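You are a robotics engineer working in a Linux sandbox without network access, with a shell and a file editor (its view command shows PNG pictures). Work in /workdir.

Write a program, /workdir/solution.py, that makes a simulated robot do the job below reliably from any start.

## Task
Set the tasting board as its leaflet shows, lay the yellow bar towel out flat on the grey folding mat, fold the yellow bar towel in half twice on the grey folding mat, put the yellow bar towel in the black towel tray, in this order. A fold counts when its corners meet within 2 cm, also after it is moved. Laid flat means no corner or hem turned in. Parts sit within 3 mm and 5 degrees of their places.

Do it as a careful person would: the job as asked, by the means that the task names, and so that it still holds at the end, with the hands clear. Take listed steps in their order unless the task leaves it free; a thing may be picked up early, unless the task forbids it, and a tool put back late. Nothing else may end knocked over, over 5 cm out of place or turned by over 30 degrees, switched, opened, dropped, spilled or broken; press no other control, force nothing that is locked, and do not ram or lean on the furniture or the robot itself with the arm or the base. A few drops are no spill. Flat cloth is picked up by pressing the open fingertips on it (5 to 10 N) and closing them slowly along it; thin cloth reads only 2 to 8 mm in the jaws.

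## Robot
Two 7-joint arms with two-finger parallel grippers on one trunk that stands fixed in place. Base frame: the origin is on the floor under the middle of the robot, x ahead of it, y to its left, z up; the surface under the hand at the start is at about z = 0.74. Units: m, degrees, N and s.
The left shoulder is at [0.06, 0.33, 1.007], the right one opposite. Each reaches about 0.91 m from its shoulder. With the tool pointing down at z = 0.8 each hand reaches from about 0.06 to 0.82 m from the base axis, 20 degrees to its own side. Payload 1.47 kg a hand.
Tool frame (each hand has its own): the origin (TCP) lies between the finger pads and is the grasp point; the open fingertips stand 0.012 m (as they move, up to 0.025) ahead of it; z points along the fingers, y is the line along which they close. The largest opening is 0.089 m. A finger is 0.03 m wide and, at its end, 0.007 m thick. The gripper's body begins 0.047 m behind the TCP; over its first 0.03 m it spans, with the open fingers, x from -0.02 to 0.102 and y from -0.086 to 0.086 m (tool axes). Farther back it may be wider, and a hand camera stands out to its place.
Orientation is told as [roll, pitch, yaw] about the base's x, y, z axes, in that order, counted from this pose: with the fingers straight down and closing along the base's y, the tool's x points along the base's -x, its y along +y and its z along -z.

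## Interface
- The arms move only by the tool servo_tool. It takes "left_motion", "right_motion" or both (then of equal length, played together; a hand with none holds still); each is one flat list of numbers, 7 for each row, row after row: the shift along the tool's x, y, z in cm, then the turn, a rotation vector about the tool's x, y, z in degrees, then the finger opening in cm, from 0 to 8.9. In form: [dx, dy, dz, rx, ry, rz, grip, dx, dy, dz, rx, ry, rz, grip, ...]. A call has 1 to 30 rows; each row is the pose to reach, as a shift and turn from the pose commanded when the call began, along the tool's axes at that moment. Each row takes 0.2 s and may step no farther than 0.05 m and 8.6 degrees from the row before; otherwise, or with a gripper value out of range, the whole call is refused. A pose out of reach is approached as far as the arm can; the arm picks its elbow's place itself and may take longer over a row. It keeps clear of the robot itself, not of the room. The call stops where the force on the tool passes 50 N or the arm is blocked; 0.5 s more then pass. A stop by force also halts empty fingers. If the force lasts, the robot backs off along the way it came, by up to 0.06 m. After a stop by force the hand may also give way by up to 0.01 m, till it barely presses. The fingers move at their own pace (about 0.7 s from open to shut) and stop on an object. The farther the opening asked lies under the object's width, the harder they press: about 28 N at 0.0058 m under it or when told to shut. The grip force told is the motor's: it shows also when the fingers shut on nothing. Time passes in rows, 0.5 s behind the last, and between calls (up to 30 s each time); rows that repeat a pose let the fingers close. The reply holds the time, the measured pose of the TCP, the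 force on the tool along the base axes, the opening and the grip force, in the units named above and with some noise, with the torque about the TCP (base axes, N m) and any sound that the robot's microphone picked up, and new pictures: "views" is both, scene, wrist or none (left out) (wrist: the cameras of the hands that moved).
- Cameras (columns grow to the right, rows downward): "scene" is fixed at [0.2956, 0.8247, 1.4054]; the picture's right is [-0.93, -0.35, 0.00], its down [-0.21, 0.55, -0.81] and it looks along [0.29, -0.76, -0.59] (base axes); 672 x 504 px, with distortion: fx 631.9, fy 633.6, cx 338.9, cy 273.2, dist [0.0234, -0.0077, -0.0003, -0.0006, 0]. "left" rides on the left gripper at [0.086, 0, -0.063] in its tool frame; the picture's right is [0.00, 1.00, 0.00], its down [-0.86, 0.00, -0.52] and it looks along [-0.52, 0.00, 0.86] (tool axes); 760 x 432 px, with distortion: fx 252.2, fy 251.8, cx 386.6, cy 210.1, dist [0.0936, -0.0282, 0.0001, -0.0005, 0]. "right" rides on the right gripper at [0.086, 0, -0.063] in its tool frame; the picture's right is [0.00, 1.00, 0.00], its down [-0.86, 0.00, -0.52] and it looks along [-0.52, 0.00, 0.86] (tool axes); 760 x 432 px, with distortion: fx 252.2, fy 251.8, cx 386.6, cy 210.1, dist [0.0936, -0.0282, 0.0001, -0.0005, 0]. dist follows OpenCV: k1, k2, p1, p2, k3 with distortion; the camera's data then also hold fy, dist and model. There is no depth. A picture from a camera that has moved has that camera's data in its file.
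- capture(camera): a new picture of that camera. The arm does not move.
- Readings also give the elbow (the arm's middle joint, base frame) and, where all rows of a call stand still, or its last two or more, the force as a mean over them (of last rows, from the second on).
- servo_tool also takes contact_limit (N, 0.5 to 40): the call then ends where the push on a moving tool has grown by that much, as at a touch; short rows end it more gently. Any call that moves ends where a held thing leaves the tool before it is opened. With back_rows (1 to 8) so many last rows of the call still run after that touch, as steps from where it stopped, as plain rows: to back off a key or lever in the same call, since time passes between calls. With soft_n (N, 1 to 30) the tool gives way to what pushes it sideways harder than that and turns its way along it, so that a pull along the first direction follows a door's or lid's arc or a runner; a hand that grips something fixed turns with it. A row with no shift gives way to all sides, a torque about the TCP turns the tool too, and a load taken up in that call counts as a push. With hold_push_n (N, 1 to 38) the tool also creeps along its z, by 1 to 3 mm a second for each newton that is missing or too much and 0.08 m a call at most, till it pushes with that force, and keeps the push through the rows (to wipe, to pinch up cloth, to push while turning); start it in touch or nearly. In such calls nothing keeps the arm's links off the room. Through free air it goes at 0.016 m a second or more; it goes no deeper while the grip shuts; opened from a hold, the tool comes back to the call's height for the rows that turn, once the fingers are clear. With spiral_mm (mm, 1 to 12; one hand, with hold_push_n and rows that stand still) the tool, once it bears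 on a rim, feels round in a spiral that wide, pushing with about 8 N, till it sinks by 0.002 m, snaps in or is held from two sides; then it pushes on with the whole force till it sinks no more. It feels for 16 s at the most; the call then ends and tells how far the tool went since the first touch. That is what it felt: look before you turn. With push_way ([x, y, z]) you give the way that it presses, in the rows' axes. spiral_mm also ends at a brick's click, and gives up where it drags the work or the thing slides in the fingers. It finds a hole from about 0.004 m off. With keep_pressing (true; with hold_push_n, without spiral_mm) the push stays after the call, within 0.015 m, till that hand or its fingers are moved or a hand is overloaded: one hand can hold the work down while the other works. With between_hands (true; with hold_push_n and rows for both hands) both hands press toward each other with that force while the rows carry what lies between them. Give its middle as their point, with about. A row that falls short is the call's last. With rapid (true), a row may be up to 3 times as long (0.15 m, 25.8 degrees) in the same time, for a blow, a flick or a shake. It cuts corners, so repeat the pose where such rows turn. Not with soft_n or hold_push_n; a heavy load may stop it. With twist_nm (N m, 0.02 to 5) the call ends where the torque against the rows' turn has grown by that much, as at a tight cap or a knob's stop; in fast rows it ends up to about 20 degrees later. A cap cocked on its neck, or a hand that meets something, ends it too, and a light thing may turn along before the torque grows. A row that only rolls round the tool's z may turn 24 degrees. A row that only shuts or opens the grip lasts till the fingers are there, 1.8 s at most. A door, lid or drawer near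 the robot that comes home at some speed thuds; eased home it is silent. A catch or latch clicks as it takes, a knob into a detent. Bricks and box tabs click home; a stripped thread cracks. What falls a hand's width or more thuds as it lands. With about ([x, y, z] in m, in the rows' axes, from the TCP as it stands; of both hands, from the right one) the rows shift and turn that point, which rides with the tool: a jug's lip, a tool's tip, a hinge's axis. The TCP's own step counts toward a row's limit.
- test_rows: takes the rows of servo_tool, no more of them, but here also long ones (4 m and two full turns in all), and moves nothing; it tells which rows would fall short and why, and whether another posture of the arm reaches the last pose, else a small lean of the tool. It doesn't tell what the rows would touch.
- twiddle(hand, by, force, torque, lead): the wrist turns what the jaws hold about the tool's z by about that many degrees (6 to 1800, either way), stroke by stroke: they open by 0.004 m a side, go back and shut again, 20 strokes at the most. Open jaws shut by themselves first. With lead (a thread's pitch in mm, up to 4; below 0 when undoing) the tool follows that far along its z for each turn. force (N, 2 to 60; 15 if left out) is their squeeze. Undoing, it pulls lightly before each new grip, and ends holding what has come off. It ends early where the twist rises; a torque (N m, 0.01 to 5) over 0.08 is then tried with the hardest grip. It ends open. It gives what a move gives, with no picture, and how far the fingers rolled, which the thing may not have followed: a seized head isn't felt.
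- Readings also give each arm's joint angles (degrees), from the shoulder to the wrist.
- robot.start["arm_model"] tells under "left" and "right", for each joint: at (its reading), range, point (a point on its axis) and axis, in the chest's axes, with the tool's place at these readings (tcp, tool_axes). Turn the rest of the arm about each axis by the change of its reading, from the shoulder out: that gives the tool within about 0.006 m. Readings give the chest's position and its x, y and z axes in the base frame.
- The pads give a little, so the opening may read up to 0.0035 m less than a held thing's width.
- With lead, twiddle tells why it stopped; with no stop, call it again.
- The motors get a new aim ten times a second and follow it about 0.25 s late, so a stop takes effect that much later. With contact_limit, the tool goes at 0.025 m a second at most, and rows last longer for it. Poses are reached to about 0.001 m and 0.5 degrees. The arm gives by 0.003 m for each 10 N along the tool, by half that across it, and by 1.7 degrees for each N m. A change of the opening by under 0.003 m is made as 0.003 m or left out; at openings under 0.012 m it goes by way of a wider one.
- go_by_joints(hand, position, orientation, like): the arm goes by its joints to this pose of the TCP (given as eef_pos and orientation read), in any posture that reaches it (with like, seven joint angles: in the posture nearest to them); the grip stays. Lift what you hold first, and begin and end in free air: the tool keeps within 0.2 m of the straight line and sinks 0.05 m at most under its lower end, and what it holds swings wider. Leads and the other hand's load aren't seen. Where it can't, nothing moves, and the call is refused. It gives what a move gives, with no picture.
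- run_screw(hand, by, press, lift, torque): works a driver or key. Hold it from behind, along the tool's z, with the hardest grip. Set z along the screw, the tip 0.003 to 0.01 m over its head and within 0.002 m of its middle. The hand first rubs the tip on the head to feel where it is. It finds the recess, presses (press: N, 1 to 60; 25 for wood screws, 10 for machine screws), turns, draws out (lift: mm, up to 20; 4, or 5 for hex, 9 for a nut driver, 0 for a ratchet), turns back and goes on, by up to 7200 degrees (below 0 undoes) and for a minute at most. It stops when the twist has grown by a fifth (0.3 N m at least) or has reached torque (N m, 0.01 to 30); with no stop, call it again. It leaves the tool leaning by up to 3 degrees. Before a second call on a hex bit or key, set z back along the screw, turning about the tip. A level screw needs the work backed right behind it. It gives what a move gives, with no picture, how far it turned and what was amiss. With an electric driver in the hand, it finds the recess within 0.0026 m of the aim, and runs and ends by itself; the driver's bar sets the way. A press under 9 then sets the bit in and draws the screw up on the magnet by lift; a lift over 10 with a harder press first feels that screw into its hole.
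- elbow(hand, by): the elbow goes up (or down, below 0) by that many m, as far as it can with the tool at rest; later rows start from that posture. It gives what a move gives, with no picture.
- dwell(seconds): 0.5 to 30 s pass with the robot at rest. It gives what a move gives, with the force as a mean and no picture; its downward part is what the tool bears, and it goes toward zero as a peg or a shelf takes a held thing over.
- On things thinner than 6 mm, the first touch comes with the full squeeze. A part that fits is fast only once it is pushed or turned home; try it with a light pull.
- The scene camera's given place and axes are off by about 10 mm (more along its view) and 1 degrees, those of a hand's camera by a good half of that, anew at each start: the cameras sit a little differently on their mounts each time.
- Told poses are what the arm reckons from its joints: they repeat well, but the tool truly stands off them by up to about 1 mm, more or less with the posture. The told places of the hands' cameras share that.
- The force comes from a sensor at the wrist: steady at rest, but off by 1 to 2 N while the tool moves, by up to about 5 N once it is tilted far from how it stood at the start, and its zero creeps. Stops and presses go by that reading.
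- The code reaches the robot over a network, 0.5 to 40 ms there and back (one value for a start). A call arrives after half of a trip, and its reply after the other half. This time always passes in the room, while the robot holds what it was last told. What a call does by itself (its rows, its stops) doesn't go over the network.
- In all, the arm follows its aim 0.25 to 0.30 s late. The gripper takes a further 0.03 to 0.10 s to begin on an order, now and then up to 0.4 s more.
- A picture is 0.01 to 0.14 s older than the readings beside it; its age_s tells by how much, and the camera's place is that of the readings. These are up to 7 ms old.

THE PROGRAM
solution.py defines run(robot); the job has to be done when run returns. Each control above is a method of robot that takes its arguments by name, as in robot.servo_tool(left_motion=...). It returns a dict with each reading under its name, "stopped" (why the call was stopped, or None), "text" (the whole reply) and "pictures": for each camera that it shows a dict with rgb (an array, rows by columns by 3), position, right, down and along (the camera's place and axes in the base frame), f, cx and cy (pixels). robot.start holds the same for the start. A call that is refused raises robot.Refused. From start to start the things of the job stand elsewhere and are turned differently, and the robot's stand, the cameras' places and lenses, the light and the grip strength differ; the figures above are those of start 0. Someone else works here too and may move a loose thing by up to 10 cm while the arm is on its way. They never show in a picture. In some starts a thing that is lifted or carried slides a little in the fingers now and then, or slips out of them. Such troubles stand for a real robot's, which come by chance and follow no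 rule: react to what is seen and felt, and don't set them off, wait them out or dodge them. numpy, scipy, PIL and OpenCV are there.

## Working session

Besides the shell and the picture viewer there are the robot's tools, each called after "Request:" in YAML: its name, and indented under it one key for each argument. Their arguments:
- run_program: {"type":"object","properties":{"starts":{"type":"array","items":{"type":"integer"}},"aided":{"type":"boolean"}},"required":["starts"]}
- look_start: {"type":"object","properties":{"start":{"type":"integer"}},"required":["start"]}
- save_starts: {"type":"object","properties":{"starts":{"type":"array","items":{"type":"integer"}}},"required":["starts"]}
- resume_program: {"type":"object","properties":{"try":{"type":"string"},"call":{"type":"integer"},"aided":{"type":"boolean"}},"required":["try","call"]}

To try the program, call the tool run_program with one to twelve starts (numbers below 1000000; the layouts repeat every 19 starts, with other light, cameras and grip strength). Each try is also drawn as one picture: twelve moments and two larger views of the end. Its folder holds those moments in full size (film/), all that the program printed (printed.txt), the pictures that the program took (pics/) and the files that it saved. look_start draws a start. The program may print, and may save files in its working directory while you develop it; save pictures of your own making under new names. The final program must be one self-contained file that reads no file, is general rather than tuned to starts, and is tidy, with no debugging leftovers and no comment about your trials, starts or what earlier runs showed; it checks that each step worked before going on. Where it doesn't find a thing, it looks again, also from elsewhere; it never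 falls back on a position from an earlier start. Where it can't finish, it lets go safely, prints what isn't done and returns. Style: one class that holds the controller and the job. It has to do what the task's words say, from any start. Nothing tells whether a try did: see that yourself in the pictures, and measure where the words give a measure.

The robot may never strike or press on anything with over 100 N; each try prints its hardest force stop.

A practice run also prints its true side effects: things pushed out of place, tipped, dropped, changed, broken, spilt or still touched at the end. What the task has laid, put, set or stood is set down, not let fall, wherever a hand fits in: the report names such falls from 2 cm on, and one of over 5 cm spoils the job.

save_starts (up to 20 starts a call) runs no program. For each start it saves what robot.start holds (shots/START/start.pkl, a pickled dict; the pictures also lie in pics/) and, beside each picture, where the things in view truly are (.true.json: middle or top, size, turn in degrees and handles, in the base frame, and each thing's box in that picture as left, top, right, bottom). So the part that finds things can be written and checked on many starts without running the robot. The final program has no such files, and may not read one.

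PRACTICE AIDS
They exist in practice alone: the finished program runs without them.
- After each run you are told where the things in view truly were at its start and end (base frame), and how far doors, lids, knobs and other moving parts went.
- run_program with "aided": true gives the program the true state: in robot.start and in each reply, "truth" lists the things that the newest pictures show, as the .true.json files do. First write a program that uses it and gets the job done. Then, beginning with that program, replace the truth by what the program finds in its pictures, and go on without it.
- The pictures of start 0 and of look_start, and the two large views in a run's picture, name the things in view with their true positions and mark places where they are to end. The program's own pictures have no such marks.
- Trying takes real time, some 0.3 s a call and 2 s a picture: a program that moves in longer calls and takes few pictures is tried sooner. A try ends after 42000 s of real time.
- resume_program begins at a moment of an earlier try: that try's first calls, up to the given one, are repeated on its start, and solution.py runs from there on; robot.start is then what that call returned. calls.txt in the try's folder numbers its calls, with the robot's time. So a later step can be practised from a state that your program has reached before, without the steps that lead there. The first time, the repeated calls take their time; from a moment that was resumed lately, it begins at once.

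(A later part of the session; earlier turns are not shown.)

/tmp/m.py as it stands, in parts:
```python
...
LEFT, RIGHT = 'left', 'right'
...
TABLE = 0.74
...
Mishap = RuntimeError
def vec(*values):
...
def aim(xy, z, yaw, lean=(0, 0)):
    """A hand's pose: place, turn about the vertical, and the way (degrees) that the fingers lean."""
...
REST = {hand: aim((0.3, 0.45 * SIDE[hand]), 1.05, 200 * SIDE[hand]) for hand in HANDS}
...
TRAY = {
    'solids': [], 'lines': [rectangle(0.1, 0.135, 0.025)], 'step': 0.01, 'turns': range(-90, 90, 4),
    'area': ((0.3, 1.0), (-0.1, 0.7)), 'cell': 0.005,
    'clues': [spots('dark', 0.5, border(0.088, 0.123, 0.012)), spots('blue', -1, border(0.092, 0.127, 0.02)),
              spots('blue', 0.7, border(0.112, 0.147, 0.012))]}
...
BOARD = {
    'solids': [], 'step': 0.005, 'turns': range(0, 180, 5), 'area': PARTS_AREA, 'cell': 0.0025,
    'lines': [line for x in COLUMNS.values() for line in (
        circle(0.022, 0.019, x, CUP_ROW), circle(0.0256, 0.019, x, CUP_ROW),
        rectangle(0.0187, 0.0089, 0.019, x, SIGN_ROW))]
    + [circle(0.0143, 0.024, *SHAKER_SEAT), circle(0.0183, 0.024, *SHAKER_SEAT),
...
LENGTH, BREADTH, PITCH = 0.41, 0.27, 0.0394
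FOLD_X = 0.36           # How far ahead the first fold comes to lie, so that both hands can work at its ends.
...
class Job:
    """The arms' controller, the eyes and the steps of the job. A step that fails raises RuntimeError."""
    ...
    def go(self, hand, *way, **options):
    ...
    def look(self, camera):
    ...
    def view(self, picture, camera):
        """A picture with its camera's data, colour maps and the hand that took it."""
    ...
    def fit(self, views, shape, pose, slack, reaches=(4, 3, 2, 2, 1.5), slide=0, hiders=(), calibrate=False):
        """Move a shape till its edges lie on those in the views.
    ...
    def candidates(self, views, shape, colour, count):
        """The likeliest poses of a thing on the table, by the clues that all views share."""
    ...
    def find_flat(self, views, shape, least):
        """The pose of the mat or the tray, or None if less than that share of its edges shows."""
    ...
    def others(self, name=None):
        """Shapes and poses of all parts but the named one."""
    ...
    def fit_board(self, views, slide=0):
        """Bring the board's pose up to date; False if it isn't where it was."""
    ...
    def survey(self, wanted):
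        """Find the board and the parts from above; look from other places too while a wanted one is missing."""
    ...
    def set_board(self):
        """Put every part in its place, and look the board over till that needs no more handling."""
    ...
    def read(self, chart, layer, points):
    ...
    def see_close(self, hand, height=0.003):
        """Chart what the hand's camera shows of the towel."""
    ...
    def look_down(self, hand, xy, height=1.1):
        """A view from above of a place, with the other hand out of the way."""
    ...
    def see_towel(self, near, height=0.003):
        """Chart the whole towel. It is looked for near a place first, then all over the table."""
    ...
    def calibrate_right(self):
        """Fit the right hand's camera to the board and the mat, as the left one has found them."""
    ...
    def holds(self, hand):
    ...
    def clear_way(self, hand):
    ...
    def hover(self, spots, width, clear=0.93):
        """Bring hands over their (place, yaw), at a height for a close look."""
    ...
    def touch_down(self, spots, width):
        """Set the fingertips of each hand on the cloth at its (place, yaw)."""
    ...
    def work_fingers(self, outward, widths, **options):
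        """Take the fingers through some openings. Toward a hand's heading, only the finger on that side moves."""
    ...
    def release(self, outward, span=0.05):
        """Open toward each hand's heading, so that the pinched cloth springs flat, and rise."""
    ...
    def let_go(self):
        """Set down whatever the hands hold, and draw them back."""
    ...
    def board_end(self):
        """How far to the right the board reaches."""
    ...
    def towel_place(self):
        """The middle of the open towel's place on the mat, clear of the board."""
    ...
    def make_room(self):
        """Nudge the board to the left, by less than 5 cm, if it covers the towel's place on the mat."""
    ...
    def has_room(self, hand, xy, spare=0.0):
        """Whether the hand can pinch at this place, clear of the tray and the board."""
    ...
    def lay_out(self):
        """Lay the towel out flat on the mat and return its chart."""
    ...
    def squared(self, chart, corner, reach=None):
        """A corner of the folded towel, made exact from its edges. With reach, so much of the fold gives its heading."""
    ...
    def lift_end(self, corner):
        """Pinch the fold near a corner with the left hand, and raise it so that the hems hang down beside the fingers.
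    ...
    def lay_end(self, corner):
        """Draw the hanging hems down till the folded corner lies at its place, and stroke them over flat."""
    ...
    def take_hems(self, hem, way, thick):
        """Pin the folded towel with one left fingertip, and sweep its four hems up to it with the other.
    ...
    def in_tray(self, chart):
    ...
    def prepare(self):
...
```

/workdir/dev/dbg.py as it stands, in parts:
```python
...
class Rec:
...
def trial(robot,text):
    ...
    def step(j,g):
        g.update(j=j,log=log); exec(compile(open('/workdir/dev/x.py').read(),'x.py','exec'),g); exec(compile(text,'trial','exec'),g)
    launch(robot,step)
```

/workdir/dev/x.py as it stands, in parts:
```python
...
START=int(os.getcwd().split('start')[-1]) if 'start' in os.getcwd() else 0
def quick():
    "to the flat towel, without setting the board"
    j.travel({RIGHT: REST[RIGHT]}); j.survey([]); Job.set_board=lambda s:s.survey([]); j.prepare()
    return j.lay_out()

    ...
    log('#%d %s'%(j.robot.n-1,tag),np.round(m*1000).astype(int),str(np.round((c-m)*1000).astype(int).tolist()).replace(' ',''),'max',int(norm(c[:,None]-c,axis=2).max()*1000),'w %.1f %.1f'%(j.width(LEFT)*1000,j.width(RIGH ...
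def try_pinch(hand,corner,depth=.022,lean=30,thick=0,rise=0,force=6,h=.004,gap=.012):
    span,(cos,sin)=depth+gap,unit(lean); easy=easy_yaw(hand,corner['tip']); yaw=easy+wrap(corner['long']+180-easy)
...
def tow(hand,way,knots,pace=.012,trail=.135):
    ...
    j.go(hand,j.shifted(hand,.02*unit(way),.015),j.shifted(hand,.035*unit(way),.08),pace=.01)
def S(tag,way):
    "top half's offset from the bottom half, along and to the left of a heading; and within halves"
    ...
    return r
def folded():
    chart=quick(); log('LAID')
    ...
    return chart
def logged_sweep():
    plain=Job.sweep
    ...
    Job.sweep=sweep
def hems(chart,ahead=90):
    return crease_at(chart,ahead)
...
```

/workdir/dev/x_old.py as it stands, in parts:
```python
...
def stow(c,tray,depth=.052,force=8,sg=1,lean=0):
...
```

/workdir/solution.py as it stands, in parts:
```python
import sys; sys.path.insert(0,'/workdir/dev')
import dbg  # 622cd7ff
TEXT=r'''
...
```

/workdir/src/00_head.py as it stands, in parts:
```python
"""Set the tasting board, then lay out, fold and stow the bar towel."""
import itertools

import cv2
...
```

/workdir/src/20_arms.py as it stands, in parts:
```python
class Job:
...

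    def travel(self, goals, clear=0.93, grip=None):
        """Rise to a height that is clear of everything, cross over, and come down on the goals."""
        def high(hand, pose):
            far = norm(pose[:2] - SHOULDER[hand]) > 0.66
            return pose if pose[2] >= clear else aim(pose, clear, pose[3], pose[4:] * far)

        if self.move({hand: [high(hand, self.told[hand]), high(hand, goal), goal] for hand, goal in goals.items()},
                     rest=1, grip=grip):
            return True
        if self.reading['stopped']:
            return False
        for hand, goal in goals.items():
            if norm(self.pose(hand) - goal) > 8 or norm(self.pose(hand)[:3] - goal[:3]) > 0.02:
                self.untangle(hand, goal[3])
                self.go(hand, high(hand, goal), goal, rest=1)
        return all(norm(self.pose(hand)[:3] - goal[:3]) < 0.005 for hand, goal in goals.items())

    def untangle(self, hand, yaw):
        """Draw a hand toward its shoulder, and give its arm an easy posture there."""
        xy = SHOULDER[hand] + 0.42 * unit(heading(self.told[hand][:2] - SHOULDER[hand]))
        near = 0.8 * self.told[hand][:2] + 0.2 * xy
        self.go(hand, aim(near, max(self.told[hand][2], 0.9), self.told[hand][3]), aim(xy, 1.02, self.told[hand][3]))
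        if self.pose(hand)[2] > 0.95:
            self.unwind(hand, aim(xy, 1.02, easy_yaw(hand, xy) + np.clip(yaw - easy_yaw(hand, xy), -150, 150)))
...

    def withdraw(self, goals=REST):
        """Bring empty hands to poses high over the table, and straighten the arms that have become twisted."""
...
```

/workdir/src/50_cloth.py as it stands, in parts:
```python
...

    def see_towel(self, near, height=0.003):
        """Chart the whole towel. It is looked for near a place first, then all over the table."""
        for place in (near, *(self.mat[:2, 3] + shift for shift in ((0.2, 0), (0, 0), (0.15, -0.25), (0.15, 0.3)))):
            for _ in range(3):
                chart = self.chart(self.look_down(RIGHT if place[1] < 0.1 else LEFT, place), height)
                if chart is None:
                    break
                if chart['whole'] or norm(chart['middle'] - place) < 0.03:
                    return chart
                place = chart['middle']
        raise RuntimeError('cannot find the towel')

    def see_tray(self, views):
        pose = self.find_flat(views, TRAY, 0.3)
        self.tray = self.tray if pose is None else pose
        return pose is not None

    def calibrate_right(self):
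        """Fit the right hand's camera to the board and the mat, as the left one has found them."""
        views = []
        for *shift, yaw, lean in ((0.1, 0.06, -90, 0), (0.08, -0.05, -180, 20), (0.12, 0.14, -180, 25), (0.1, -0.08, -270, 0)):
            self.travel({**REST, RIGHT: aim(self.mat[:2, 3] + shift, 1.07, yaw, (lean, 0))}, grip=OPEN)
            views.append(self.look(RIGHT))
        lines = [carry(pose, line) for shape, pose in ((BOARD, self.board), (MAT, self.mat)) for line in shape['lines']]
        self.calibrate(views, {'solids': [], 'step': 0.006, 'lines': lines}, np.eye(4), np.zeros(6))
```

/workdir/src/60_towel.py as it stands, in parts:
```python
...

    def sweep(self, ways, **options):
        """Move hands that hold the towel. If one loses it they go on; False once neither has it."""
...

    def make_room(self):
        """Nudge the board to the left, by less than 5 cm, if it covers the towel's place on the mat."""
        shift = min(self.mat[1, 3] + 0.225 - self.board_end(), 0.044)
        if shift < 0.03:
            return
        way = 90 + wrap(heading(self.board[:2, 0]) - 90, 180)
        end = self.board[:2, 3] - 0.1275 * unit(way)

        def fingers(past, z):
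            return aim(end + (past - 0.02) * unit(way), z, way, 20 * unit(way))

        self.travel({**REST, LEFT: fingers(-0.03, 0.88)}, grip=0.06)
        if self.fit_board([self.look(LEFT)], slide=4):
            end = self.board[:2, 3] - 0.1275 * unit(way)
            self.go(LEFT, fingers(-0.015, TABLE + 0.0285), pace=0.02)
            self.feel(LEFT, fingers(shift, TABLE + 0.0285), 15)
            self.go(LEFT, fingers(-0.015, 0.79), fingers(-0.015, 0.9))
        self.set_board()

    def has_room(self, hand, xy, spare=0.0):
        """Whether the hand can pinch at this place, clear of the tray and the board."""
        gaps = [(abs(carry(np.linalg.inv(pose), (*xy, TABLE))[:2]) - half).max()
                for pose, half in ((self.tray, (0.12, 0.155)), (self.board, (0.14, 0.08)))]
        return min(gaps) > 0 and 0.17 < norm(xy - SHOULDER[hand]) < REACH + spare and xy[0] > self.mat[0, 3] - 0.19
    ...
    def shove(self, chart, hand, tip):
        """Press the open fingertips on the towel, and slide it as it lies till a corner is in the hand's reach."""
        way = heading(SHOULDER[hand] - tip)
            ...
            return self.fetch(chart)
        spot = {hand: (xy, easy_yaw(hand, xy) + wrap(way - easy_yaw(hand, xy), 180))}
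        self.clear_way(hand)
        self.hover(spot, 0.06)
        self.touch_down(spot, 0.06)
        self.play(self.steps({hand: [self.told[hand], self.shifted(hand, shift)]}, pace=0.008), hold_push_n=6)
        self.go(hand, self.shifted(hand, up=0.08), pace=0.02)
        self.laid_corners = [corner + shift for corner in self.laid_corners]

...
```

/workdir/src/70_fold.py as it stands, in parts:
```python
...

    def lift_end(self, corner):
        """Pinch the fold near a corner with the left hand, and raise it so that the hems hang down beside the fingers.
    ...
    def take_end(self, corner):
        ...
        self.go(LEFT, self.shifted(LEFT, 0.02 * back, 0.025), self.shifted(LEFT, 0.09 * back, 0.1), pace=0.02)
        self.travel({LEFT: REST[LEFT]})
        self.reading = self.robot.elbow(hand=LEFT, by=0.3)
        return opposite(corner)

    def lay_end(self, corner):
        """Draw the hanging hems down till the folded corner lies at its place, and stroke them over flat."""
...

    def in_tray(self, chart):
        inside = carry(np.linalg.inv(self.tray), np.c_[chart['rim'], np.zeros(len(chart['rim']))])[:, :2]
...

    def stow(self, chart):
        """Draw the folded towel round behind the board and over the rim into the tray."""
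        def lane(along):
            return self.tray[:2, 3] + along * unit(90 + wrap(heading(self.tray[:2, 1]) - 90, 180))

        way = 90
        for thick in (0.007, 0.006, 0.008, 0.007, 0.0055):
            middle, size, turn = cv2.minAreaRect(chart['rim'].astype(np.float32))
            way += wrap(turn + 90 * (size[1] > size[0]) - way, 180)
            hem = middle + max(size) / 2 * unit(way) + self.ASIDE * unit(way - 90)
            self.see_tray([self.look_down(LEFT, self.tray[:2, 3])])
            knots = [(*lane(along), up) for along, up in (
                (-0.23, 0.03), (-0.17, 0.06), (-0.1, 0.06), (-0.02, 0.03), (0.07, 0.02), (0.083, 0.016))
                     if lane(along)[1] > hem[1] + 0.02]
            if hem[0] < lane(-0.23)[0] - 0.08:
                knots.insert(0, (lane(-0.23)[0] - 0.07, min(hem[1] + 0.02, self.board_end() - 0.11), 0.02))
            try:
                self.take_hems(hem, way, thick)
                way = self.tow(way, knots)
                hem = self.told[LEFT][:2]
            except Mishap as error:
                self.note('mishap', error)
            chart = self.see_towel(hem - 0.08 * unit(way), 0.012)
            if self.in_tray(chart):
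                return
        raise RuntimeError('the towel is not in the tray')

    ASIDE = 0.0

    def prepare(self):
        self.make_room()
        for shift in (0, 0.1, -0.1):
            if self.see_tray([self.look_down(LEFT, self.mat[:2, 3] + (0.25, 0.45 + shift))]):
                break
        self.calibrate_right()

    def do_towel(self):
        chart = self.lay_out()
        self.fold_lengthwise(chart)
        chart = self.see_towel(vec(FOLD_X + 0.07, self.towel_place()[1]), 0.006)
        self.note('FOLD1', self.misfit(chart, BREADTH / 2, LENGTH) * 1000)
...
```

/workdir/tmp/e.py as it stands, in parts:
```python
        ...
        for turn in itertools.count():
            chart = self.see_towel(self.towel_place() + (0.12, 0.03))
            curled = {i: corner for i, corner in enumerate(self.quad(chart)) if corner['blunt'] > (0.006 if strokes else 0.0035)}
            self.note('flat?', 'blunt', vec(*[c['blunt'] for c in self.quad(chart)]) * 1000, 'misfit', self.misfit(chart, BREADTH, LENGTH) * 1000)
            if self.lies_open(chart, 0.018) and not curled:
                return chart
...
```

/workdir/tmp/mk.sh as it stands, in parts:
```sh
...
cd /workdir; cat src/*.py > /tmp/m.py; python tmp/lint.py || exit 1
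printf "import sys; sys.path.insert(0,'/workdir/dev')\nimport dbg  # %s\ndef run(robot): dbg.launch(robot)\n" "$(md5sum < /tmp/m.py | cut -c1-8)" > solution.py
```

```bash
cd /workdir/tmp && python - <<'E'
from ed import *
between("    def withdraw(self, goals=REST):",None,'')
between("    def travel(self, goals, clear=0.93, grip=None):","    def untangle(self, hand, yaw):",'''    def travel(self, goals, clear=0.93, grip=None):
        """Rise to a height that is clear of everything, cross over, and come down on the goals.

        An arm that has become twisted is straightened if its hand ends empty and high over the table.
        """
        def high(hand, pose):
            far = norm(pose[:2] - SHOULDER[hand]) > 0.66
            return pose if pose[2] >= clear else aim(pose, clear, pose[3], pose[4:] * far)

        ways = {hand: [high(hand, self.told[hand]), high(hand, goal), goal] for hand, goal in goals.items()}
        through = self.move(ways, rest=1, grip=grip)
        if self.reading['stopped']:
            return False
        for hand, goal in goals.items():
            if not through and (norm(self.pose(hand) - goal) > 8 or norm(self.pose(hand)[:3] - goal[:3]) > 0.02):
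                self.untangle(hand, goal[3])
                self.go(hand, high(hand, goal), goal, rest=1)
            twisted = abs(self.reading[hand + '_joint angles'][2]) > 20
            if twisted and self.pose(hand)[2] > 1 and not (self.held or self.holds(hand)):
                self.unwind(hand, goal)
        return through or all(norm(self.pose(hand)[:3] - goal[:3]) < 0.005 for hand, goal in goals.items())

''')
rep('''        self.travel({LEFT: REST[LEFT]})
        self.reading = self.robot.elbow(hand=LEFT, by=0.3)
''','''        self.travel({LEFT: REST[LEFT]})
''')
E
cd ..; cat > tmp/scene_tray.py <<'E'
import pickle,glob,json,numpy as np,time
src=''.join(open(f).read() for f in sorted(glob.glob('/workdir/src/*.py')))
g={}; exec(src,g); globals().update(g); Job.note=lambda s,*a:None
class R: pass
for k in range(19):
    st=pickle.load(open('/workdir/shots/%d/start.pkl'%k,'rb')); r=R(); r.start=st; j=Job(r)
    t=json.load(open(glob.glob('/workdir/shots/%d/pics/*scene*.true.json'%k)[0])); t=t if isinstance(t,list) else t['things']
    tr=[x for x in t if x['name']=='black towel tray'][0]
    j.mount['scene']=np.zeros(6)
    v=j.view(st['pictures']['scene'],'left'); v['camera']='scene'; v['free'][:]=True
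    t0=time.time(); c=j.candidates([v],TRAY,None,3)
    f=[j.fit([v],TRAY,p,(.01,.01,0,0,0,3)) for p,_ in c]
    print(k,tr['centre'][:2],tr.get('turn'),[(np.round((p[:2,3]-tr['centre'][:2])*1000).astype(int).tolist(),round(heading(p[:2,0])),round(s,2),round(float(cc[1]),2)) for (p,s),cc in zip(f,c)],round(time.time()-t0,1))
E
python tmp/scene_tray.py
```

```text
0 [0.72, 0.205] None [([-9, -11], 0, 0.53, 1.09), ([276, 63], -90, 0.35, 0.83), ([277, -21], -90, 0.28, 0.63)] 0.2
1 [0.67, 0.255] None [([-5, 18], -1, 0.82, 0.98), ([-4, 61], -1, 0.35, 0.63), ([-228, -288], -91, 0.37, 0.42)] 0.2
2 [0.67, 0.255] None [([0, -24], 0, 0.88, 1.15), ([0, 15], 0, 0.49, 0.7), ([296, -197], -89, 0.16, 0.55)] 0.2
3 [0.67, 0.255] None [([-28, 10], -1, 0.87, 1.17), ([-28, 61], 0, 0.5, 0.64), ([261, 65], -90, 0.5, 0.6)] 0.2
4 [0.72, 0.255] None [([11, 7], 0, 0.65, 1.2), ([-119, 10], -1, 0.2, 0.72), ([-89, 47], -89, 0.2, 0.67)] 0.2
5 [0.62, 0.305] None [([-12, -25], 2, 0.51, 1.15), ([21, -61], -89, 0.35, 0.67), ([-15, 43], 1, 0.49, 0.6)] 0.2Traceback (most recent call last):
  File "/workdir/tmp/scene_tray.py", line 8, in <module>
    tr=[x for x in t if x['name']=='black towel tray'][0]
       ~~~~~~~~~~~~~~~~~~~~~~~~~~~~~~~~~~~~~~~~~~~~~~~^^^
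IndexError: list index out of range
```

```bash
cd /workdir; grep -h "clasp\|lifter" runs/111_*/log.txt | awk '{printf "%s %s %s | ",$2,$3,$4}'; echo; grep -v "taut\|calibrate\|corners" runs/111_start406/log.txt | sed -n 12,60p | cut -c1-210
```

```text
lifter 0.18 2.4 | clasp 2.9  | lifter 1.68 3.2 | clasp 2.7  | lifter 0.38 2.4 | clasp 2.8  | lifter -0.32 2.2 | clasp 2.2  | lifter 2.18 2.3 | clasp 2.3  | lifter 1.18 3.2 | clasp 2.9  | lifter 1.88 2.4 | clasp 2.8  | lifter 1.28 2.0 | clasp 2.8  | lifter 2.18 2.4 | clasp 2.8  | lifter 1.68 3.1 | clasp 3.1  | lifter 1.18 2.4 | clasp 2.9  | lifter 2.58 2.4 | clasp 2.9  | 
#25 look right [[566,121,741],[628,-20,743],[617,-151,744],[560,55,742]] top 765 open 0.44 d 154 213 66 131 276 101
#27 look right [[566,121,741],[628,-20,743],[617,-151,744],[560,55,742]] top 765 open 0.44 d 154 213 66 131 276 101
#29 look right [[566,121,741],[628,-20,743],[617,-151,744],[560,55,742]] top 765 open 0.44 d 154 213 66 131 276 101
#31 look right [[566,121,741],[628,-20,743],[617,-151,744],[560,55,742]] top 765 open 0.44 d 154 213 66 131 276 101
  t72 flat? blunt [ 0.017  0.197  0.017 40.983] misfit [ -60.638 -136.337    1.601 -274.498   10.007]
  t72 pair {'worth': np.float64(0.8509292328357697), 'hem': 'short', 'order': ('left', 'right'), 'draw': array([-0.,  0.]), 'short': None, 'yaws': {'left': (np.float64(190.5763816833496), np.float64(225.0)), 'r
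#34 look left [[566,121,741],[628,-20,743],[617,-151,744],[560,55,742]] top 765 open 0.44 d 154 213 66 131 276 101
  t80 corner left [0.566 0.118] [array([0.565, 0.121])]
  t88 gather [2.4]
#41 look right [[568,92,758],[628,-20,743],[617,-151,744],[561,55,747]] top 769 open 0.43 d 127 213 39 131 248 100
  t94 corner right [ 0.628 -0.019] [array([ 0.628, -0.018])]
  t102 gather [2.8]
#58 look right [[263,1,743],[269,-251,755],[661,-275,743],[675,-7,741]] top 755 open 0.99 d 252 268 412 392 484 473
  t130 flat? blunt [ 4.937 -0.784  0.629  6.278] misfit [ 139.069 -141.9    125.233 -152.633   14.928]
  t130 pair {'worth': np.float64(2.4731875906550362), 'hem': 'long', 'order': ('right', 'left'), 'draw': array([-0.,  0.]), 'short': None, 'yaws': {'left': (np.float64(132.94273801257418), np.float64(225.0)), '
#61 look right [[263,1,743],[269,-251,755],[661,-275,743],[675,-7,741]] top 755 open 0.99 d 252 268 412 392 484 473
  t134 corner right [0.263 0.003] [array([0.264, 0.002])]
  t142 gather [1.5]
#69 look right [[262,35,753],[252,-225,755],[646,-274,743],[675,-6,741]] top 755 open 0.99 d 260 269 415 397 492 476
  t147 corner right [0.263 0.003] []
  t147 mishap a corner of the towel is missed
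#72 look right [[262,35,753],[252,-225,755],[646,-274,743],[675,-6,741]] top 755 open 0.99 d 260 269 415 397 492 476
  t154 flat? blunt [-1.405 -0.791 -0.002  4.998] misfit [ 145.106 -141.944  129.437 -145.109   11.185]
  t154 pair {'worth': np.float64(2.6791708548928233), 'hem': 'long', 'order': ('right', 'left'), 'draw': array([-0.,  0.]), 'short': None, 'yaws': {'left': (np.float64(128.92976961976763), np.float64(225.0)), '
#75 look right [[262,35,753],[252,-225,755],[646,-274,743],[675,-6,741]] top 755 open 0.99 d 260 269 415 397 492 476
  t159 corner right [0.259 0.037] [array([0.26 , 0.032])]
  t166 gather [1.5]
#83 look right [[262,34,750],[248,-217,755],[639,-272,743],[674,-5,741]] top 755 open 0.99 d 251 269 413 395 485 476
  t171 corner right [0.259 0.037] [array([0.261, 0.031])]
  t179 gather [2.0]
#90 look left [[287,-3,778],[248,-215,755],[638,-272,743],[674,-5,741]] top 778 open 0.98 d 216 269 388 394 443 475
  t185 corner left [ 0.672 -0.008] [array([ 0.673, -0.005])]
  t193 gather [2.4]
#107 look right [[232,-347,761],[485,-350,755],[513,45,743],[249,51,741]] top 761 open 1.0 d 253 264 398 396 482 465
#109 look right [[232,-347,761],[485,-350,755],[513,45,743],[249,51,741]] top 761 open 1.0 d 253 264 398 396 482 465
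  t223 flat? blunt [ 6.278 -0.782  3.454  2.042] misfit [ -7.588 -10.399  -7.474   2.531  16.684]
#116 look right [[227,-348,756],[486,-343,755],[508,52,743],[238,62,741]] top 756 open 1.0 d 259 270 410 395 489 475
#118 look right [[227,-348,756],[486,-343,755],[508,52,743],[238,62,741]] top 756 open 1.0 d 259 270 410 395 489 475
  t247 flat? blunt [ 2.717 -0.786  3.453 -0.051] misfit [-1.256 -9.764 -4.071  8.31  12.254]
LAID
#120 look left [[227,-348,756],[486,-343,755],[508,52,743],[238,62,741]] top 756 open 1.0 d 259 270 410 395 489 475
#121 look right [[227,-348,756],[486,-343,755],[508,52,743],[238,62,741]] top 756 open 1.0 d 259 270 410 395 489 475
  t252 middles {'left': array([0.373, 0.069]), 'right': array([ 0.358, -0.346])}
  t267 gather [2.8, 2.8]
#132 look right [[483,-369,741],[478,-348,757],[484,46,749],[485,45,747]] top 758 open 0.51 d 26 2 414 394 415 393
  t286 FOLD1 [-3.71   1.848 -8.233  9.495  7.605]
#134 look left [[483,-369,741],[478,-348,757],[484,46,749],[485,45,747]] top 758 open 0.51 d 26 2 414 394 415 393
  t299 lifter 1.88 2.4
#144 look right [[387,-345,783],[422,-348,787],[486,26,749],[487,26,747]] top 910 open 0.36 d 35 2 385 381 385 381
```

```bash
cd /workdir; for d in runs/111_*; do echo -n "${d: -3} "; grep -B2 "^LAID" $d/log.txt | head -2 | sed 's/.*look right//; s/top.*open/open/; s/  t[0-9]* flat?//' | tr '\n' ' ' | tr -s ' '; echo -n " g:"; grep -h gather $d/log.txt | awk '{printf "%s%s ",$3,$4}'; echo; done; python tmp/pics.py /tmp/a.png 2 1 100,0,660,432 111_start406:118,120,121,132 2>&1 | tail -1
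```

```text
400  [[295,-420,741],[559,-409,759],[554,-6,743],[287,-16,741]] open 1.0 d 264 267 404 403 488 478 blunt [ 5.556 1.314 -0.101 4.142] misfit [-5.731 -1.807 3.258 -6.135 12.2 ]  g:[2.4] [2.9] [2.9] [2.9] [2.9,2.9] 
401  [[274,-407,741],[539,-404,752],[540,-1,743],[276,1,749]] open 1.0 d 265 264 408 403 485 482 blunt [5.556 2.728 2.728 2.728] misfit [-3.224 -5.968 -2.372 -3.238 13.371]  g:[2.3] [2.7] [2.1] [2.7] [2.7,2.7] 
402  [[277,-401,741],[543,-409,750],[555,-4,742],[287,5,741]] open 1.0 d 266 268 406 405 484 486 blunt [ 5.55 2.036 -0.791 2.764] misfit [-2.847 -2.969 0.767 -3.272 10.894]  g:[2.1] [2.4] [2.8] [2.4] [2.4,2.4] 
403  [[328,-400,741],[596,-400,750],[604,6,743],[335,11,747]] open 1.0 d 268 269 411 406 490 486 blunt [ 2.001 0.62 -0.794 2.757] misfit [ 1.695 -1.06 2.003 2.776 7.517]  g:[1.9] [3.0] [1.9] [2.2] [3.0,3.0] 
404  [[231,-388,741],[497,-396,750],[506,11,743],[237,20,741]] open 1.0 d 266 269 408 407 484 490 blunt [4.138 0.62 0.62 2.067] misfit [-1.676 -2.84 -1.084 -2.066 11.805]  g:[2.3] [2.3] [2.1] [2.3] [2.7,2.7] 
405  [[334,-432,741],[598,-440,750],[610,-32,742],[344,-29,741]] open 1.0 d 264 266 403 408 485 483 blunt [ 3.449 1.31 -0.792 3.449] misfit [-3.456 -0.978 -1.248 -8.928 12.123]  g:[2.1] [2.9] [2.1] [2.5] [2.5,3.6] 
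406  [[227,-348,756],[486,-343,755],[508,52,743],[238,62,741]] open 1.0 d 259 270 410 395 489 475 blunt [ 2.717 -0.786 3.453 -0.051] misfit [-1.256 -9.764 -4.071 8.31 12.254]  g:[2.4] [2.8] [1.5] [1.5] [2.0] [2.4] [2.8,2.8] 
407  [[277,-406,741],[541,-409,749],[550,-3,743],[280,-5,741]] open 1.0 d 264 270 401 406 486 481 blunt [5.553 1.311 0.619 4.86 ] misfit [ -2.372 -3.933 -2.078 -10.215 14.055]  g:[2.5] [2.5] [2.0] [2.8] [2.8,2.8] 
408  [[334,-314,748],[601,-311,751],[606,97,742],[336,99,746]] open 1.0 d 267 270 413 408 492 488 blunt [ 2.007 0.617 -0.102 1.312] misfit [0.944 2.931 3.328 5.848 4.809]  g:[2.0] [2.8] [2.0] [2.4] [2.4,2.4] 
409  [[276,-294,741],[539,-296,750],[547,108,742],[279,112,746]] open 1.0 d 263 268 406 404 484 483 blunt [1.313 1.313 4.142 4.142] misfit [-0.115 -4.317 -2.141 -2.832 11.897]  g:[2.0] [2.4] [2.0] [2.7] [2.7,3.1] 
410  [[280,-401,741],[547,-402,751],[548,4,742],[278,9,741]] open 1.0 d 267 270 410 406 485 491 blunt [ 2.728 1.314 -0.101 4.142] misfit [ 0.569 -1.07 1.695 -2.372 7.882]  g:[2.4] [2.9] [2.4] [2.9] [2.9,2.9] 
411  [[237,-355,741],[500,-359,749],[511,48,742],[241,55,742]] open 1.0 d 263 270 410 407 487 488 blunt [ 2.726 1.312 -0.102 2.726] misfit [ 0.622 -2.082 -3.87 -2.352 10.736]  g:[1.9] [2.4] [1.9] [2.4] [2.4,2.4] 
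```

View /tmp/a.png

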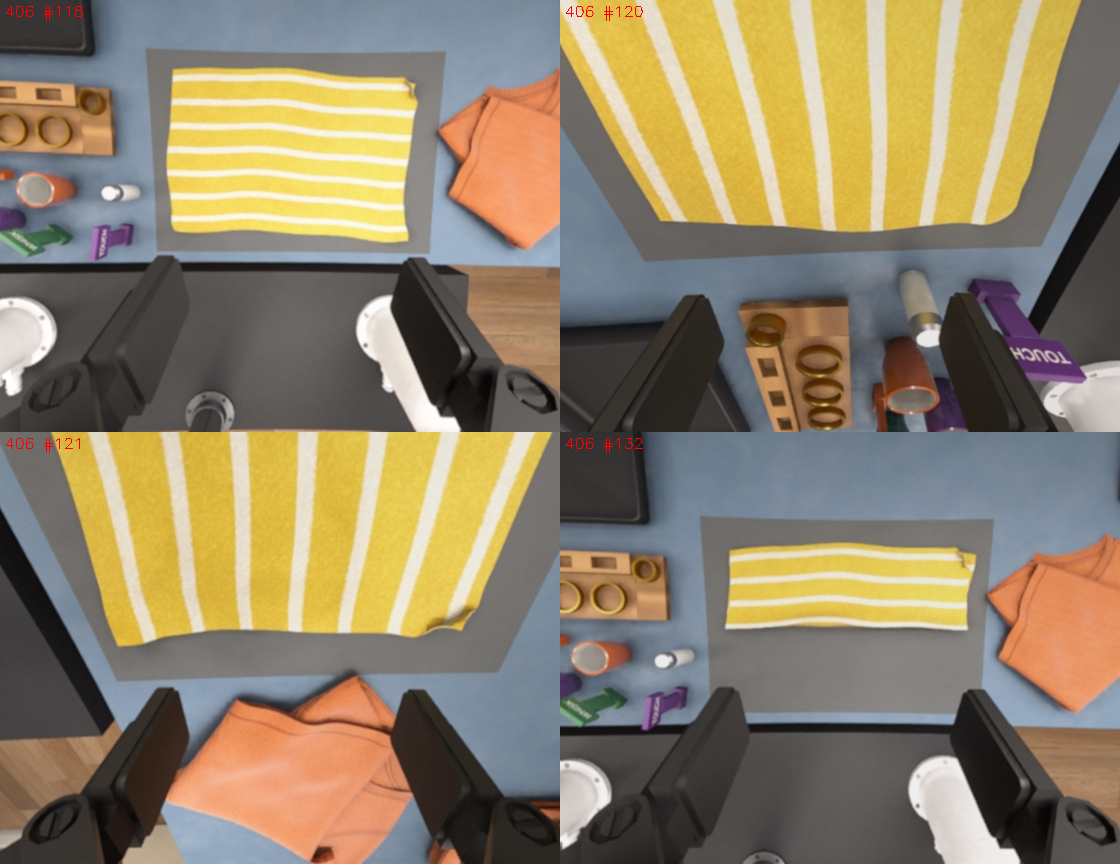

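```bash
cd /workdir/tmp && python - <<'E'
from ed import *
# --- looking
between("    def see_towel(self, near, height=0.003):","    def calibrate_right(self):",'''    def see_towel(self, near, height=0.003):
        """Chart the whole towel. It is looked for near a place first, then all over the table."""
        for place in (near, *(self.mat[:2, 3] + shift for shift in ((0.2, 0), (0, 0), (0.15, -0.25), (0.15, 0.3)))):
            for _ in range(3):
                view = self.look_down(RIGHT if place[1] < 0.1 else LEFT, place)
                if not self.fit_board([view], slide=4):
                    self.note('board moved?')
                    self.survey([])
                chart = self.chart(view, height)
                if chart is None:
                    break
                if chart['whole'] or norm(chart['middle'] - place) < 0.03:
                    return chart
                place = chart['middle']
        raise RuntimeError('cannot find the towel')

    def find_tray(self):
        """Find the tray: where it was last or beyond the board, else all around there."""
        near = self.board[:2, 3] + (0.2, 0.05) if self.tray is None else self.tray[:2, 3]
        for shift in ((0, 0), (0, 0.12), (0, -0.12), (-0.1, 0.25), (0.1, -0.25)):
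            pose = self.find_flat([self.look_down(LEFT, near + shift)], TRAY, 0.3)
            if pose is not None:
                self.tray = pose
                return
        raise RuntimeError('cannot find the tray')

''')
# --- room
between("    def make_room(self):","    def has_room(self",'''    def make_room(self):
        """Nudge the board to the left if it covers the towel's place on the mat: by under 5 cm, where that will do."""
        def fingers(past, z):
            end = self.board[:2, 3] - 0.1275 * unit(way)
            return aim(end + (past - 0.02) * unit(way), z, way, 20 * unit(way))

        for _ in range(3):
            lack = self.mat[1, 3] + 0.225 - self.board_end()
            if lack < 0.03:
                return
            way = 90 + wrap(heading(self.board[:2, 0]) - 90, 180)
            self.travel({**REST, LEFT: fingers(-0.03, 0.88)}, grip=0.06)
            there = self.fit_board([self.look(LEFT)], slide=4)
            if there:
                self.go(LEFT, fingers(-0.015, TABLE + 0.0285), pace=0.02)
                self.feel(LEFT, fingers(max(min(lack, 0.044), lack - 0.046), TABLE + 0.0285), 15)
                self.go(LEFT, fingers(-0.015, 0.79), fingers(-0.015, 0.9))
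            self.set_board()
            if there and self.board_end() > self.mat[1, 3] + 0.17:
                return
        raise RuntimeError('the board covers the mat')

''')
rep('''        spot = {hand: (xy, easy_yaw(hand, xy) + wrap(way - easy_yaw(hand, xy), 180))}
        self.clear_way(hand)
        self.hover(spot, 0.06)
        self.touch_down(spot, 0.06)
        self.play(self.steps({hand: [self.told[hand], self.shifted(hand, shift)]}, pace=0.008), hold_push_n=6)
        self.go(hand, self.shifted(hand, up=0.08), pace=0.02)
''','''        self.slide(hand, xy, shift, 6)
''')
rep('''        """Press the open fingertips on the towel, and slide it as it lies till a corner is in the hand's reach."""''','''        """Slide the towel as it lies till a corner is in the hand's reach."""''')
rep('''    def sweep(self, ways, **options):''','''    def slide(self, hand, xy, shift, force):
        """Press the open fingertips on the towel at a place, and shift it as it lies."""
        spot = {hand: (xy, easy_yaw(hand, xy) + wrap(heading(shift) - easy_yaw(hand, xy), 180))}
        self.clear_way(hand)
        self.hover(spot, 0.06)
        self.touch_down(spot, 0.06)
        self.play(self.steps({hand: [self.told[hand], self.shifted(hand, shift)]}, pace=0.008), hold_push_n=force)
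        self.go(hand, self.shifted(hand, up=0.08), pace=0.02)

    def sweep(self, ways, **options):''')
rep('''            chart = self.see_towel(self.towel_place() + (0.12, 0.03))
''','''            chart = self.see_towel(self.towel_place() + (0.12, 0.03))
            if self.board_end() < self.mat[1, 3] + 0.17:
                self.make_room()
''')
# --- second fold
between("    def lift_end(self, corner):","    def lay_end(self, corner):",'''    def pinch_fold(self, corner):
        """Pinch the fold near a corner with the left hand. Returns the corner as it was found.

        One fingertip pins the cloth, and the other sweeps the fold up to it.
        """
        def fingers(width, up):
            return tipped(beside(corner, 0.017, 0.022 - width / 2, 0.0075 + up), yaw, -30 * unit(corner['long']), width)

        span = 0.034
        easy = easy_yaw(LEFT, corner['tip'])
        yaw = easy + wrap(corner['long'] + 180 - easy)
        for _ in range(3):
            if not self.travel({**REST, LEFT: fingers(span, 0.08)}, grip=span):
                raise Mishap('a hand does not reach the towel')
            corner = self.squared(self.see_close(LEFT, 0.004), corner)
            self.go(LEFT, fingers(span, 0.025))
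            self.feel(LEFT, fingers(span, -0.02), 2)
            up = self.told[LEFT][2] - fingers(span, 0)[2]
            widths = span, span, *np.linspace(span, 0.013, 5), 0, 0, 0
            self.play({LEFT: [(fingers(width, up), width) for width in widths]}, hold_push_n=6)
            self.go(LEFT, self.shifted(LEFT, up=0.008), rest=1)
            self.note('lifter', up * 1000, self.width(LEFT) * 1000)
            if self.width(LEFT) > 0.0013:
                return corner
            self.play({LEFT: [(fingers(width, up), width) for width in widths[:1:-1]]})
            self.go(LEFT, self.shifted(LEFT, up=0.06), pace=0.02)
        raise Mishap('the fold of the towel is missed')

    def clasp(self, corner):
        """Comb the hems that hang beside the left hand together, and take them with the right one, if it can."""
        def fingers(depth, up):
            return clasping(RIGHT, beside(corner, 0.025, 0.06, up) + depth * inward, inward, vec(0, 0, 1))

        inward = vec(*unit(corner['long'] + wrap(corner['short'] - corner['long']) / 3), 0)
        self.travel({RIGHT: fingers(-0.04, 0.165)}, grip=0.06)
        self.reading = self.robot.elbow(hand=RIGHT, by=0.3)
        for _ in range(2):
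            self.go(RIGHT, fingers(-0.04, 0.125), rest=2)
            self.go(RIGHT, fingers(0.018, 0.125), pace=0.012, rest=2)
            widths = 0.05, 0.04, 0.035, 0.03, 0.026, 0.023, 0.02, 0.02
            comb = np.linspace((0.018, 0.125), (0.015, 0.095), len(widths))
            self.play({RIGHT: [(fingers(*point), width) for point, width in zip(comb, widths)]})
            self.work_fingers({RIGHT: None}, (0.02, 0.013, 0, 0, 0))
            self.note('clasp', self.width(RIGHT) * 1000)
            if self.holds(RIGHT):
                return True
            self.go(RIGHT, grip=0.06, rest=3)
        self.travel({RIGHT: fingers(-0.06, 0.165)}, clear=0)
        return False

    def take_end(self, corner):
        """Raise an end of the halved towel by its fold, and pass it to the right hand. Returns its open corner."""
        corner = self.pinch_fold(corner)
        back, pinched = unit(corner['long']), self.shifted(LEFT)
        way = [tipped(beside(corner, *point), pinched[3], -lean * back)
               for *point, lean in ((0.04, 0.045, 0.06, 30), (0.055, 0.06, 0.155, 40))]
        if not self.sweep({LEFT: way}, pace=0.012, rest=2):
            raise Mishap('the towel has slipped out')
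        if not self.clasp(corner):
            self.go(LEFT, way[0], pinched, pace=0.012)
            self.release({LEFT: corner['short'] + 180}, 0.034)
            raise Mishap('the hems of the towel are missed')
        self.work_fingers({LEFT: None}, (0, 0.013, 0.025, 0.03))
        self.go(LEFT, self.shifted(LEFT, 0.02 * back, 0.025), self.shifted(LEFT, 0.09 * back, 0.1), pace=0.02)
        self.travel({LEFT: REST[LEFT]})
        return opposite(corner)

''')
between("    def in_tray(self, chart):",None,'''    def stow(self, chart):
        """Draw the folded towel round behind the board and over the rim into the tray."""
        way = 90
        for thick in (0.007, 0.006, 0.008, 0.007, 0.0055, None):
            self.find_tray()
            inside = carry(np.linalg.inv(self.tray), np.c_[chart['rim'], np.zeros(len(chart['rim']))])[:, :2]
            self.note('in tray', inside.min(0) * 1000, inside.max(0) * 1000)
            if (abs(inside) < (0.1, 0.135)).all():
                return
            if thick is None:
                raise RuntimeError('the towel is not in the tray')
            middle, size, turn = cv2.minAreaRect(chart['rim'].astype(np.float32))
            way += wrap(turn + 90 * (size[1] > size[0]) - way, 180)
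            hem = middle + max(size) / 2 * unit(way) + self.ASIDE * unit(way - 90)
            try:
                if self.tray[1, 3] - middle[1] < 0.04:
                    self.slide(LEFT, vec(*middle), self.tray[:2, 3] - middle, 4)
                else:
                    self.take_hems(hem, way, thick)
                    way = self.tow(way, self.course(hem))
                    middle = self.told[LEFT][:2] - 0.08 * unit(way)
            except Mishap as error:
                self.note('mishap', error)
                self.let_go()
            chart = self.see_towel(vec(*middle), 0.012)

    def course(self, hem):
        """The (x, y, height) knots that lead the hems from their place round the board's end and along the tray."""
        along = unit(90 + wrap(heading(self.tray[:2, 1]) - 90, 180))
        lane = [(*self.tray[:2, 3] + mark * along, up) for mark, up in (
            (-0.23, 0.03), (-0.17, 0.06), (-0.1, 0.06), (-0.02, 0.03), (0.07, 0.02), (0.083, 0.016))]
        bend = [(lane[0][0] - 0.07, min(hem[1] + 0.02, self.board_end() - 0.11), 0.02)] * int(hem[0] < lane[0][0] - 0.08)
        return bend + [knot for knot in lane[:-1] if knot[1] > hem[1] + 0.02] + lane[-1:]

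    ASIDE = 0.0

    # ------------------------------------------------------------------ the job

    def fold(self, step, chart, before, after):
        """Fold the towel from one size to another. Returns its chart then, or None if it has to be laid out anew.

        Halves that do not meet make the outline wider by half as much.
        """
        for _ in range(3):
            try:
                step(chart)
            except Mishap as error:
                self.note('mishap', error)
                self.let_go()
            chart = self.see_towel(vec(FOLD_X + 0.07, self.towel_place()[1]), 0.01 if after[1] < LENGTH else 0.006)
            misfit = self.misfit(chart, *after)
            self.note('FOLD', misfit * 1000)
            if abs(misfit).max() < 0.021 and misfit[:4][np.tile(np.less(after, before), 2)].max() < 0.012:
                return chart
            if abs(self.misfit(chart, *before)).max() > 0.03:
                break
        return None

    def fold_twice(self):
        """Lay the towel out and fold it, from the beginning again if a fold fails. Returns its chart."""
        sizes = (BREADTH, LENGTH), (BREADTH / 2, LENGTH), (BREADTH / 2, LENGTH / 2)
        for _ in range(3):
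            chart = self.fold(self.fold_lengthwise, self.lay_out(), *sizes[:2])
            chart = chart and self.fold(self.fold_across, chart, *sizes[1:])
            if chart:
                return chart
        raise RuntimeError('the corners of the towel do not meet')

    def run(self):
        undone = ['set the tasting board', 'lay out and fold the towel', 'put the towel in the tray']
        try:
            self.travel({RIGHT: REST[RIGHT]})
            self.set_board()
            self.make_room()
            del undone[0]
            self.find_tray()
            self.calibrate_right()
            chart = self.fold_twice()
            del undone[0]
            self.stow(chart)
            undone = ['keep the tasting board set']
            self.set_board()
            self.travel(REST)
        except (RuntimeError, self.robot.Refused) as error:
            print(f'Not done: {"; ".join(undone)} ({error}).')
            with contextlib.suppress(self.robot.Refused):
                self.let_go()
''')
open('/workdir/src/90_run.py','w').write('''

def run(robot):
    Job(robot).run()
''')
rep("import itertools\n","import contextlib\nimport itertools\n")
E
cd ..; cat src/90_run.py; sh tmp/mk.sh; python - <<'E'
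s=open('/workdir/dev/x.py').read()
i=s.index('def try_pinch'); k=s.index('def S(tag,way)'); m=s.index('def folded()'); n=s.index('def logged_sweep'); p=s.index('def hems(')
open('/workdir/dev/x_old.py','w').write(s)
s=s[:i]+s[k:m]+s[n:p]
s=s.replace("j.prepare()\n    return j.lay_out()","j.make_room(); j.find_tray(); j.calibrate_right()")
open('/workdir/dev/x.py','w').write(s)
E
grep -n "def \|prepare" dev/x.py
cat > tmp/board_share.py <<'E'
import pickle,glob,numpy as np
src=''.join(open(f).read() for f in sorted(glob.glob('/workdir/src/*.py')))
g={}; exec(src,g); globals().update(g); Job.note=lambda s,*a:None
class R: pass
for d in sorted(glob.glob('/workdir/runs/111*'))+glob.glob('/workdir/runs/114*'):
    r=R(); r.start=pickle.load(open(glob.glob(d+'/rec/0000*')[0],'rb'))[2]; j=Job(r); out=[]; prev=None
    for f in sorted(glob.glob(d+'/rec/0*')):
        if 'test' in f: continue
        n,kw,o=pickle.load(open(f,'rb'))
        if n!='capture': prev=o; continue
        cam=kw['camera']
        if cam=='scene' or abs(prev[cam+'_eef_pos'][2]-1.1)>.005: continue
        j.__dict__.update(pickle.load(open(d+'/rec/state_%s.pkl'%f.split('/')[-1][:4],'rb'))); j.reading=prev
        v=j.view(o['pictures'][cam],cam); p,s=j.fit([v],BOARD,j.board,(.01,.01,0,0,0,3),slide=4,hiders=j.others())
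        out.append('%s%.2f/%.0f'%(cam[0],s,norm(p[:2,3]-j.board[:2,3])*1000))
    print(d[-3:],*out)
E
python tmp/board_share.py
```

```text
def run(robot):
    Job(robot).run()
3:def T(tag='',cam='scene'):
11:def pick(first,options):
17:def restore(run,idx):
21:def quick():
25:def D(tag):
31:def S(tag,way):
40:def logged_sweep():
42:    def sweep(s,ways,**kw):
400 l0.90/0 r0.94/0 r0.95/1 r0.92/1 r0.95/1 r0.95/1 r0.94/0 r0.77/1 r0.94/0 r0.76/0 r0.73/1 r0.72/1 r0.75/0 r0.73/0 r0.74/0 r0.94/1 l0.91/0 l0.90/0
401 l0.99/0 r0.97/0 r0.98/1 r0.97/0 r0.97/0 r0.77/0 r0.97/0 r0.82/0 r0.79/0 r0.81/0 r0.79/0 r0.81/0 r0.80/0 r0.81/0 r0.80/0 r0.80/0 r0.78/0 r0.77/0
402 l0.88/1 r0.98/1 r0.98/2 r0.97/1 r0.97/0 r0.78/0 r0.98/0 r0.77/0 r0.78/0 r0.75/0 r0.79/0 r0.75/1 r0.72/1 r0.98/2 l0.88/1 l0.89/1
403 l1.00/0 r0.93/0 r0.99/0 r0.92/1 r0.93/1 r0.94/0 r0.75/1 r0.93/0 r0.76/0 r0.78/1 r0.70/1 r0.73/1 r0.69/1 r0.67/2 r0.99/1 l0.99/1 r0.99/1 l0.99/1 r0.99/1 l0.99/1 l0.98/1
404 l0.96/0 r0.98/0 r0.99/0 r0.97/0 r0.98/0 r0.91/1 r0.97/0 r0.87/0 r0.95/0 r0.97/0 r0.97/0 r0.97/0 r0.97/0 r0.97/0 r0.96/0 r0.96/0 r0.94/0 r0.94/0
405 l0.97/0 r0.97/0 r0.97/0 r0.97/1 r0.97/0 r0.97/0 r0.77/1 r0.97/1 r0.76/1 r0.18/8 r0.24/12 r0.25/12 r0.21/7 r0.19/7 r0.22/7 l0.22/7 r0.21/9 l0.22/8 r0.20/8 l0.22/8 r0.23/8 l0.25/10 r0.24/7
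406 l0.93/0 r0.93/0 r0.92/0 r0.94/0 r0.95/0 r0.94/0 r0.67/0 r0.94/0 r0.69/1 r0.85/1 r0.80/1 r0.86/0 r0.83/1 r0.82/1 r0.91/0 l0.94/0 l0.94/0
407 l0.97/1 r0.85/0 r0.97/0 r0.86/0 r0.97/0 r0.87/0 r0.86/0 r0.74/1 r0.88/0 r0.77/1 r0.76/1 r0.78/1 r0.75/1 r0.75/1 r0.76/1 r0.76/2 r0.75/1 r0.74/1 r0.74/1 r0.73/1
408 l0.96/0 r0.99/1 r0.99/1 r0.99/0 r0.99/1 r0.95/1 r0.99/0 r0.91/1 r0.99/0 r0.88/1 r0.99/0 r0.92/1 r0.85/1 r0.85/1 r0.83/1 r0.85/1 r0.84/1 r0.99/0 l0.97/1 r0.99/0 l0.95/0 l0.98/0
409 l0.96/0 r0.96/1 r0.97/0 r0.98/0 r0.97/0 r0.98/0 r0.75/0 r0.98/0 r0.73/1 r0.97/0 r0.70/1 r0.97/1 r0.70/1 r0.69/1 r0.67/1 r0.67/1 r0.70/1 r0.66/1 r0.97/0 l0.97/1 l0.98/1
410 l0.98/0 r0.86/1 r0.96/0 r0.84/1 r0.96/0 r0.84/0 r0.85/0 r0.72/1 r0.84/1 r0.73/1 r0.73/1 r0.71/1 r0.74/2 r0.73/2 r0.73/1 r0.94/1 l0.97/1 r0.96/1 l0.98/1 r0.96/1 l0.97/1 r0.95/1 l0.98/0 r0.94/1
411 l0.93/0 r0.98/0 r0.97/1 r0.99/0 r0.97/0 r0.92/0 r0.98/0 r0.92/1 r0.95/1 r0.94/0 r0.94/1 r0.94/0 r0.93/0 r0.99/0 l0.95/1 r0.98/1 l0.94/1 r0.99/0 l0.96/1 r0.98/0 l0.94/1 r0.98/1
386 r0.81/1 l0.97/0 l0.97/0
```

```bash
cd /workdir; sh tmp/x.sh <<'E'
Job.ASIDE=(0,.015,.03)[START%3]; log('V aside',Job.ASIDE)
tow=Job.tow
def towing(s,way,knots):
    plain=Job.sweep; logged_sweep()
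    try: return tow(s,way,knots)
    finally: Job.sweep=plain
Job.tow=towing
j.run(); S('end',90)
E
```

```text
(no output)
```

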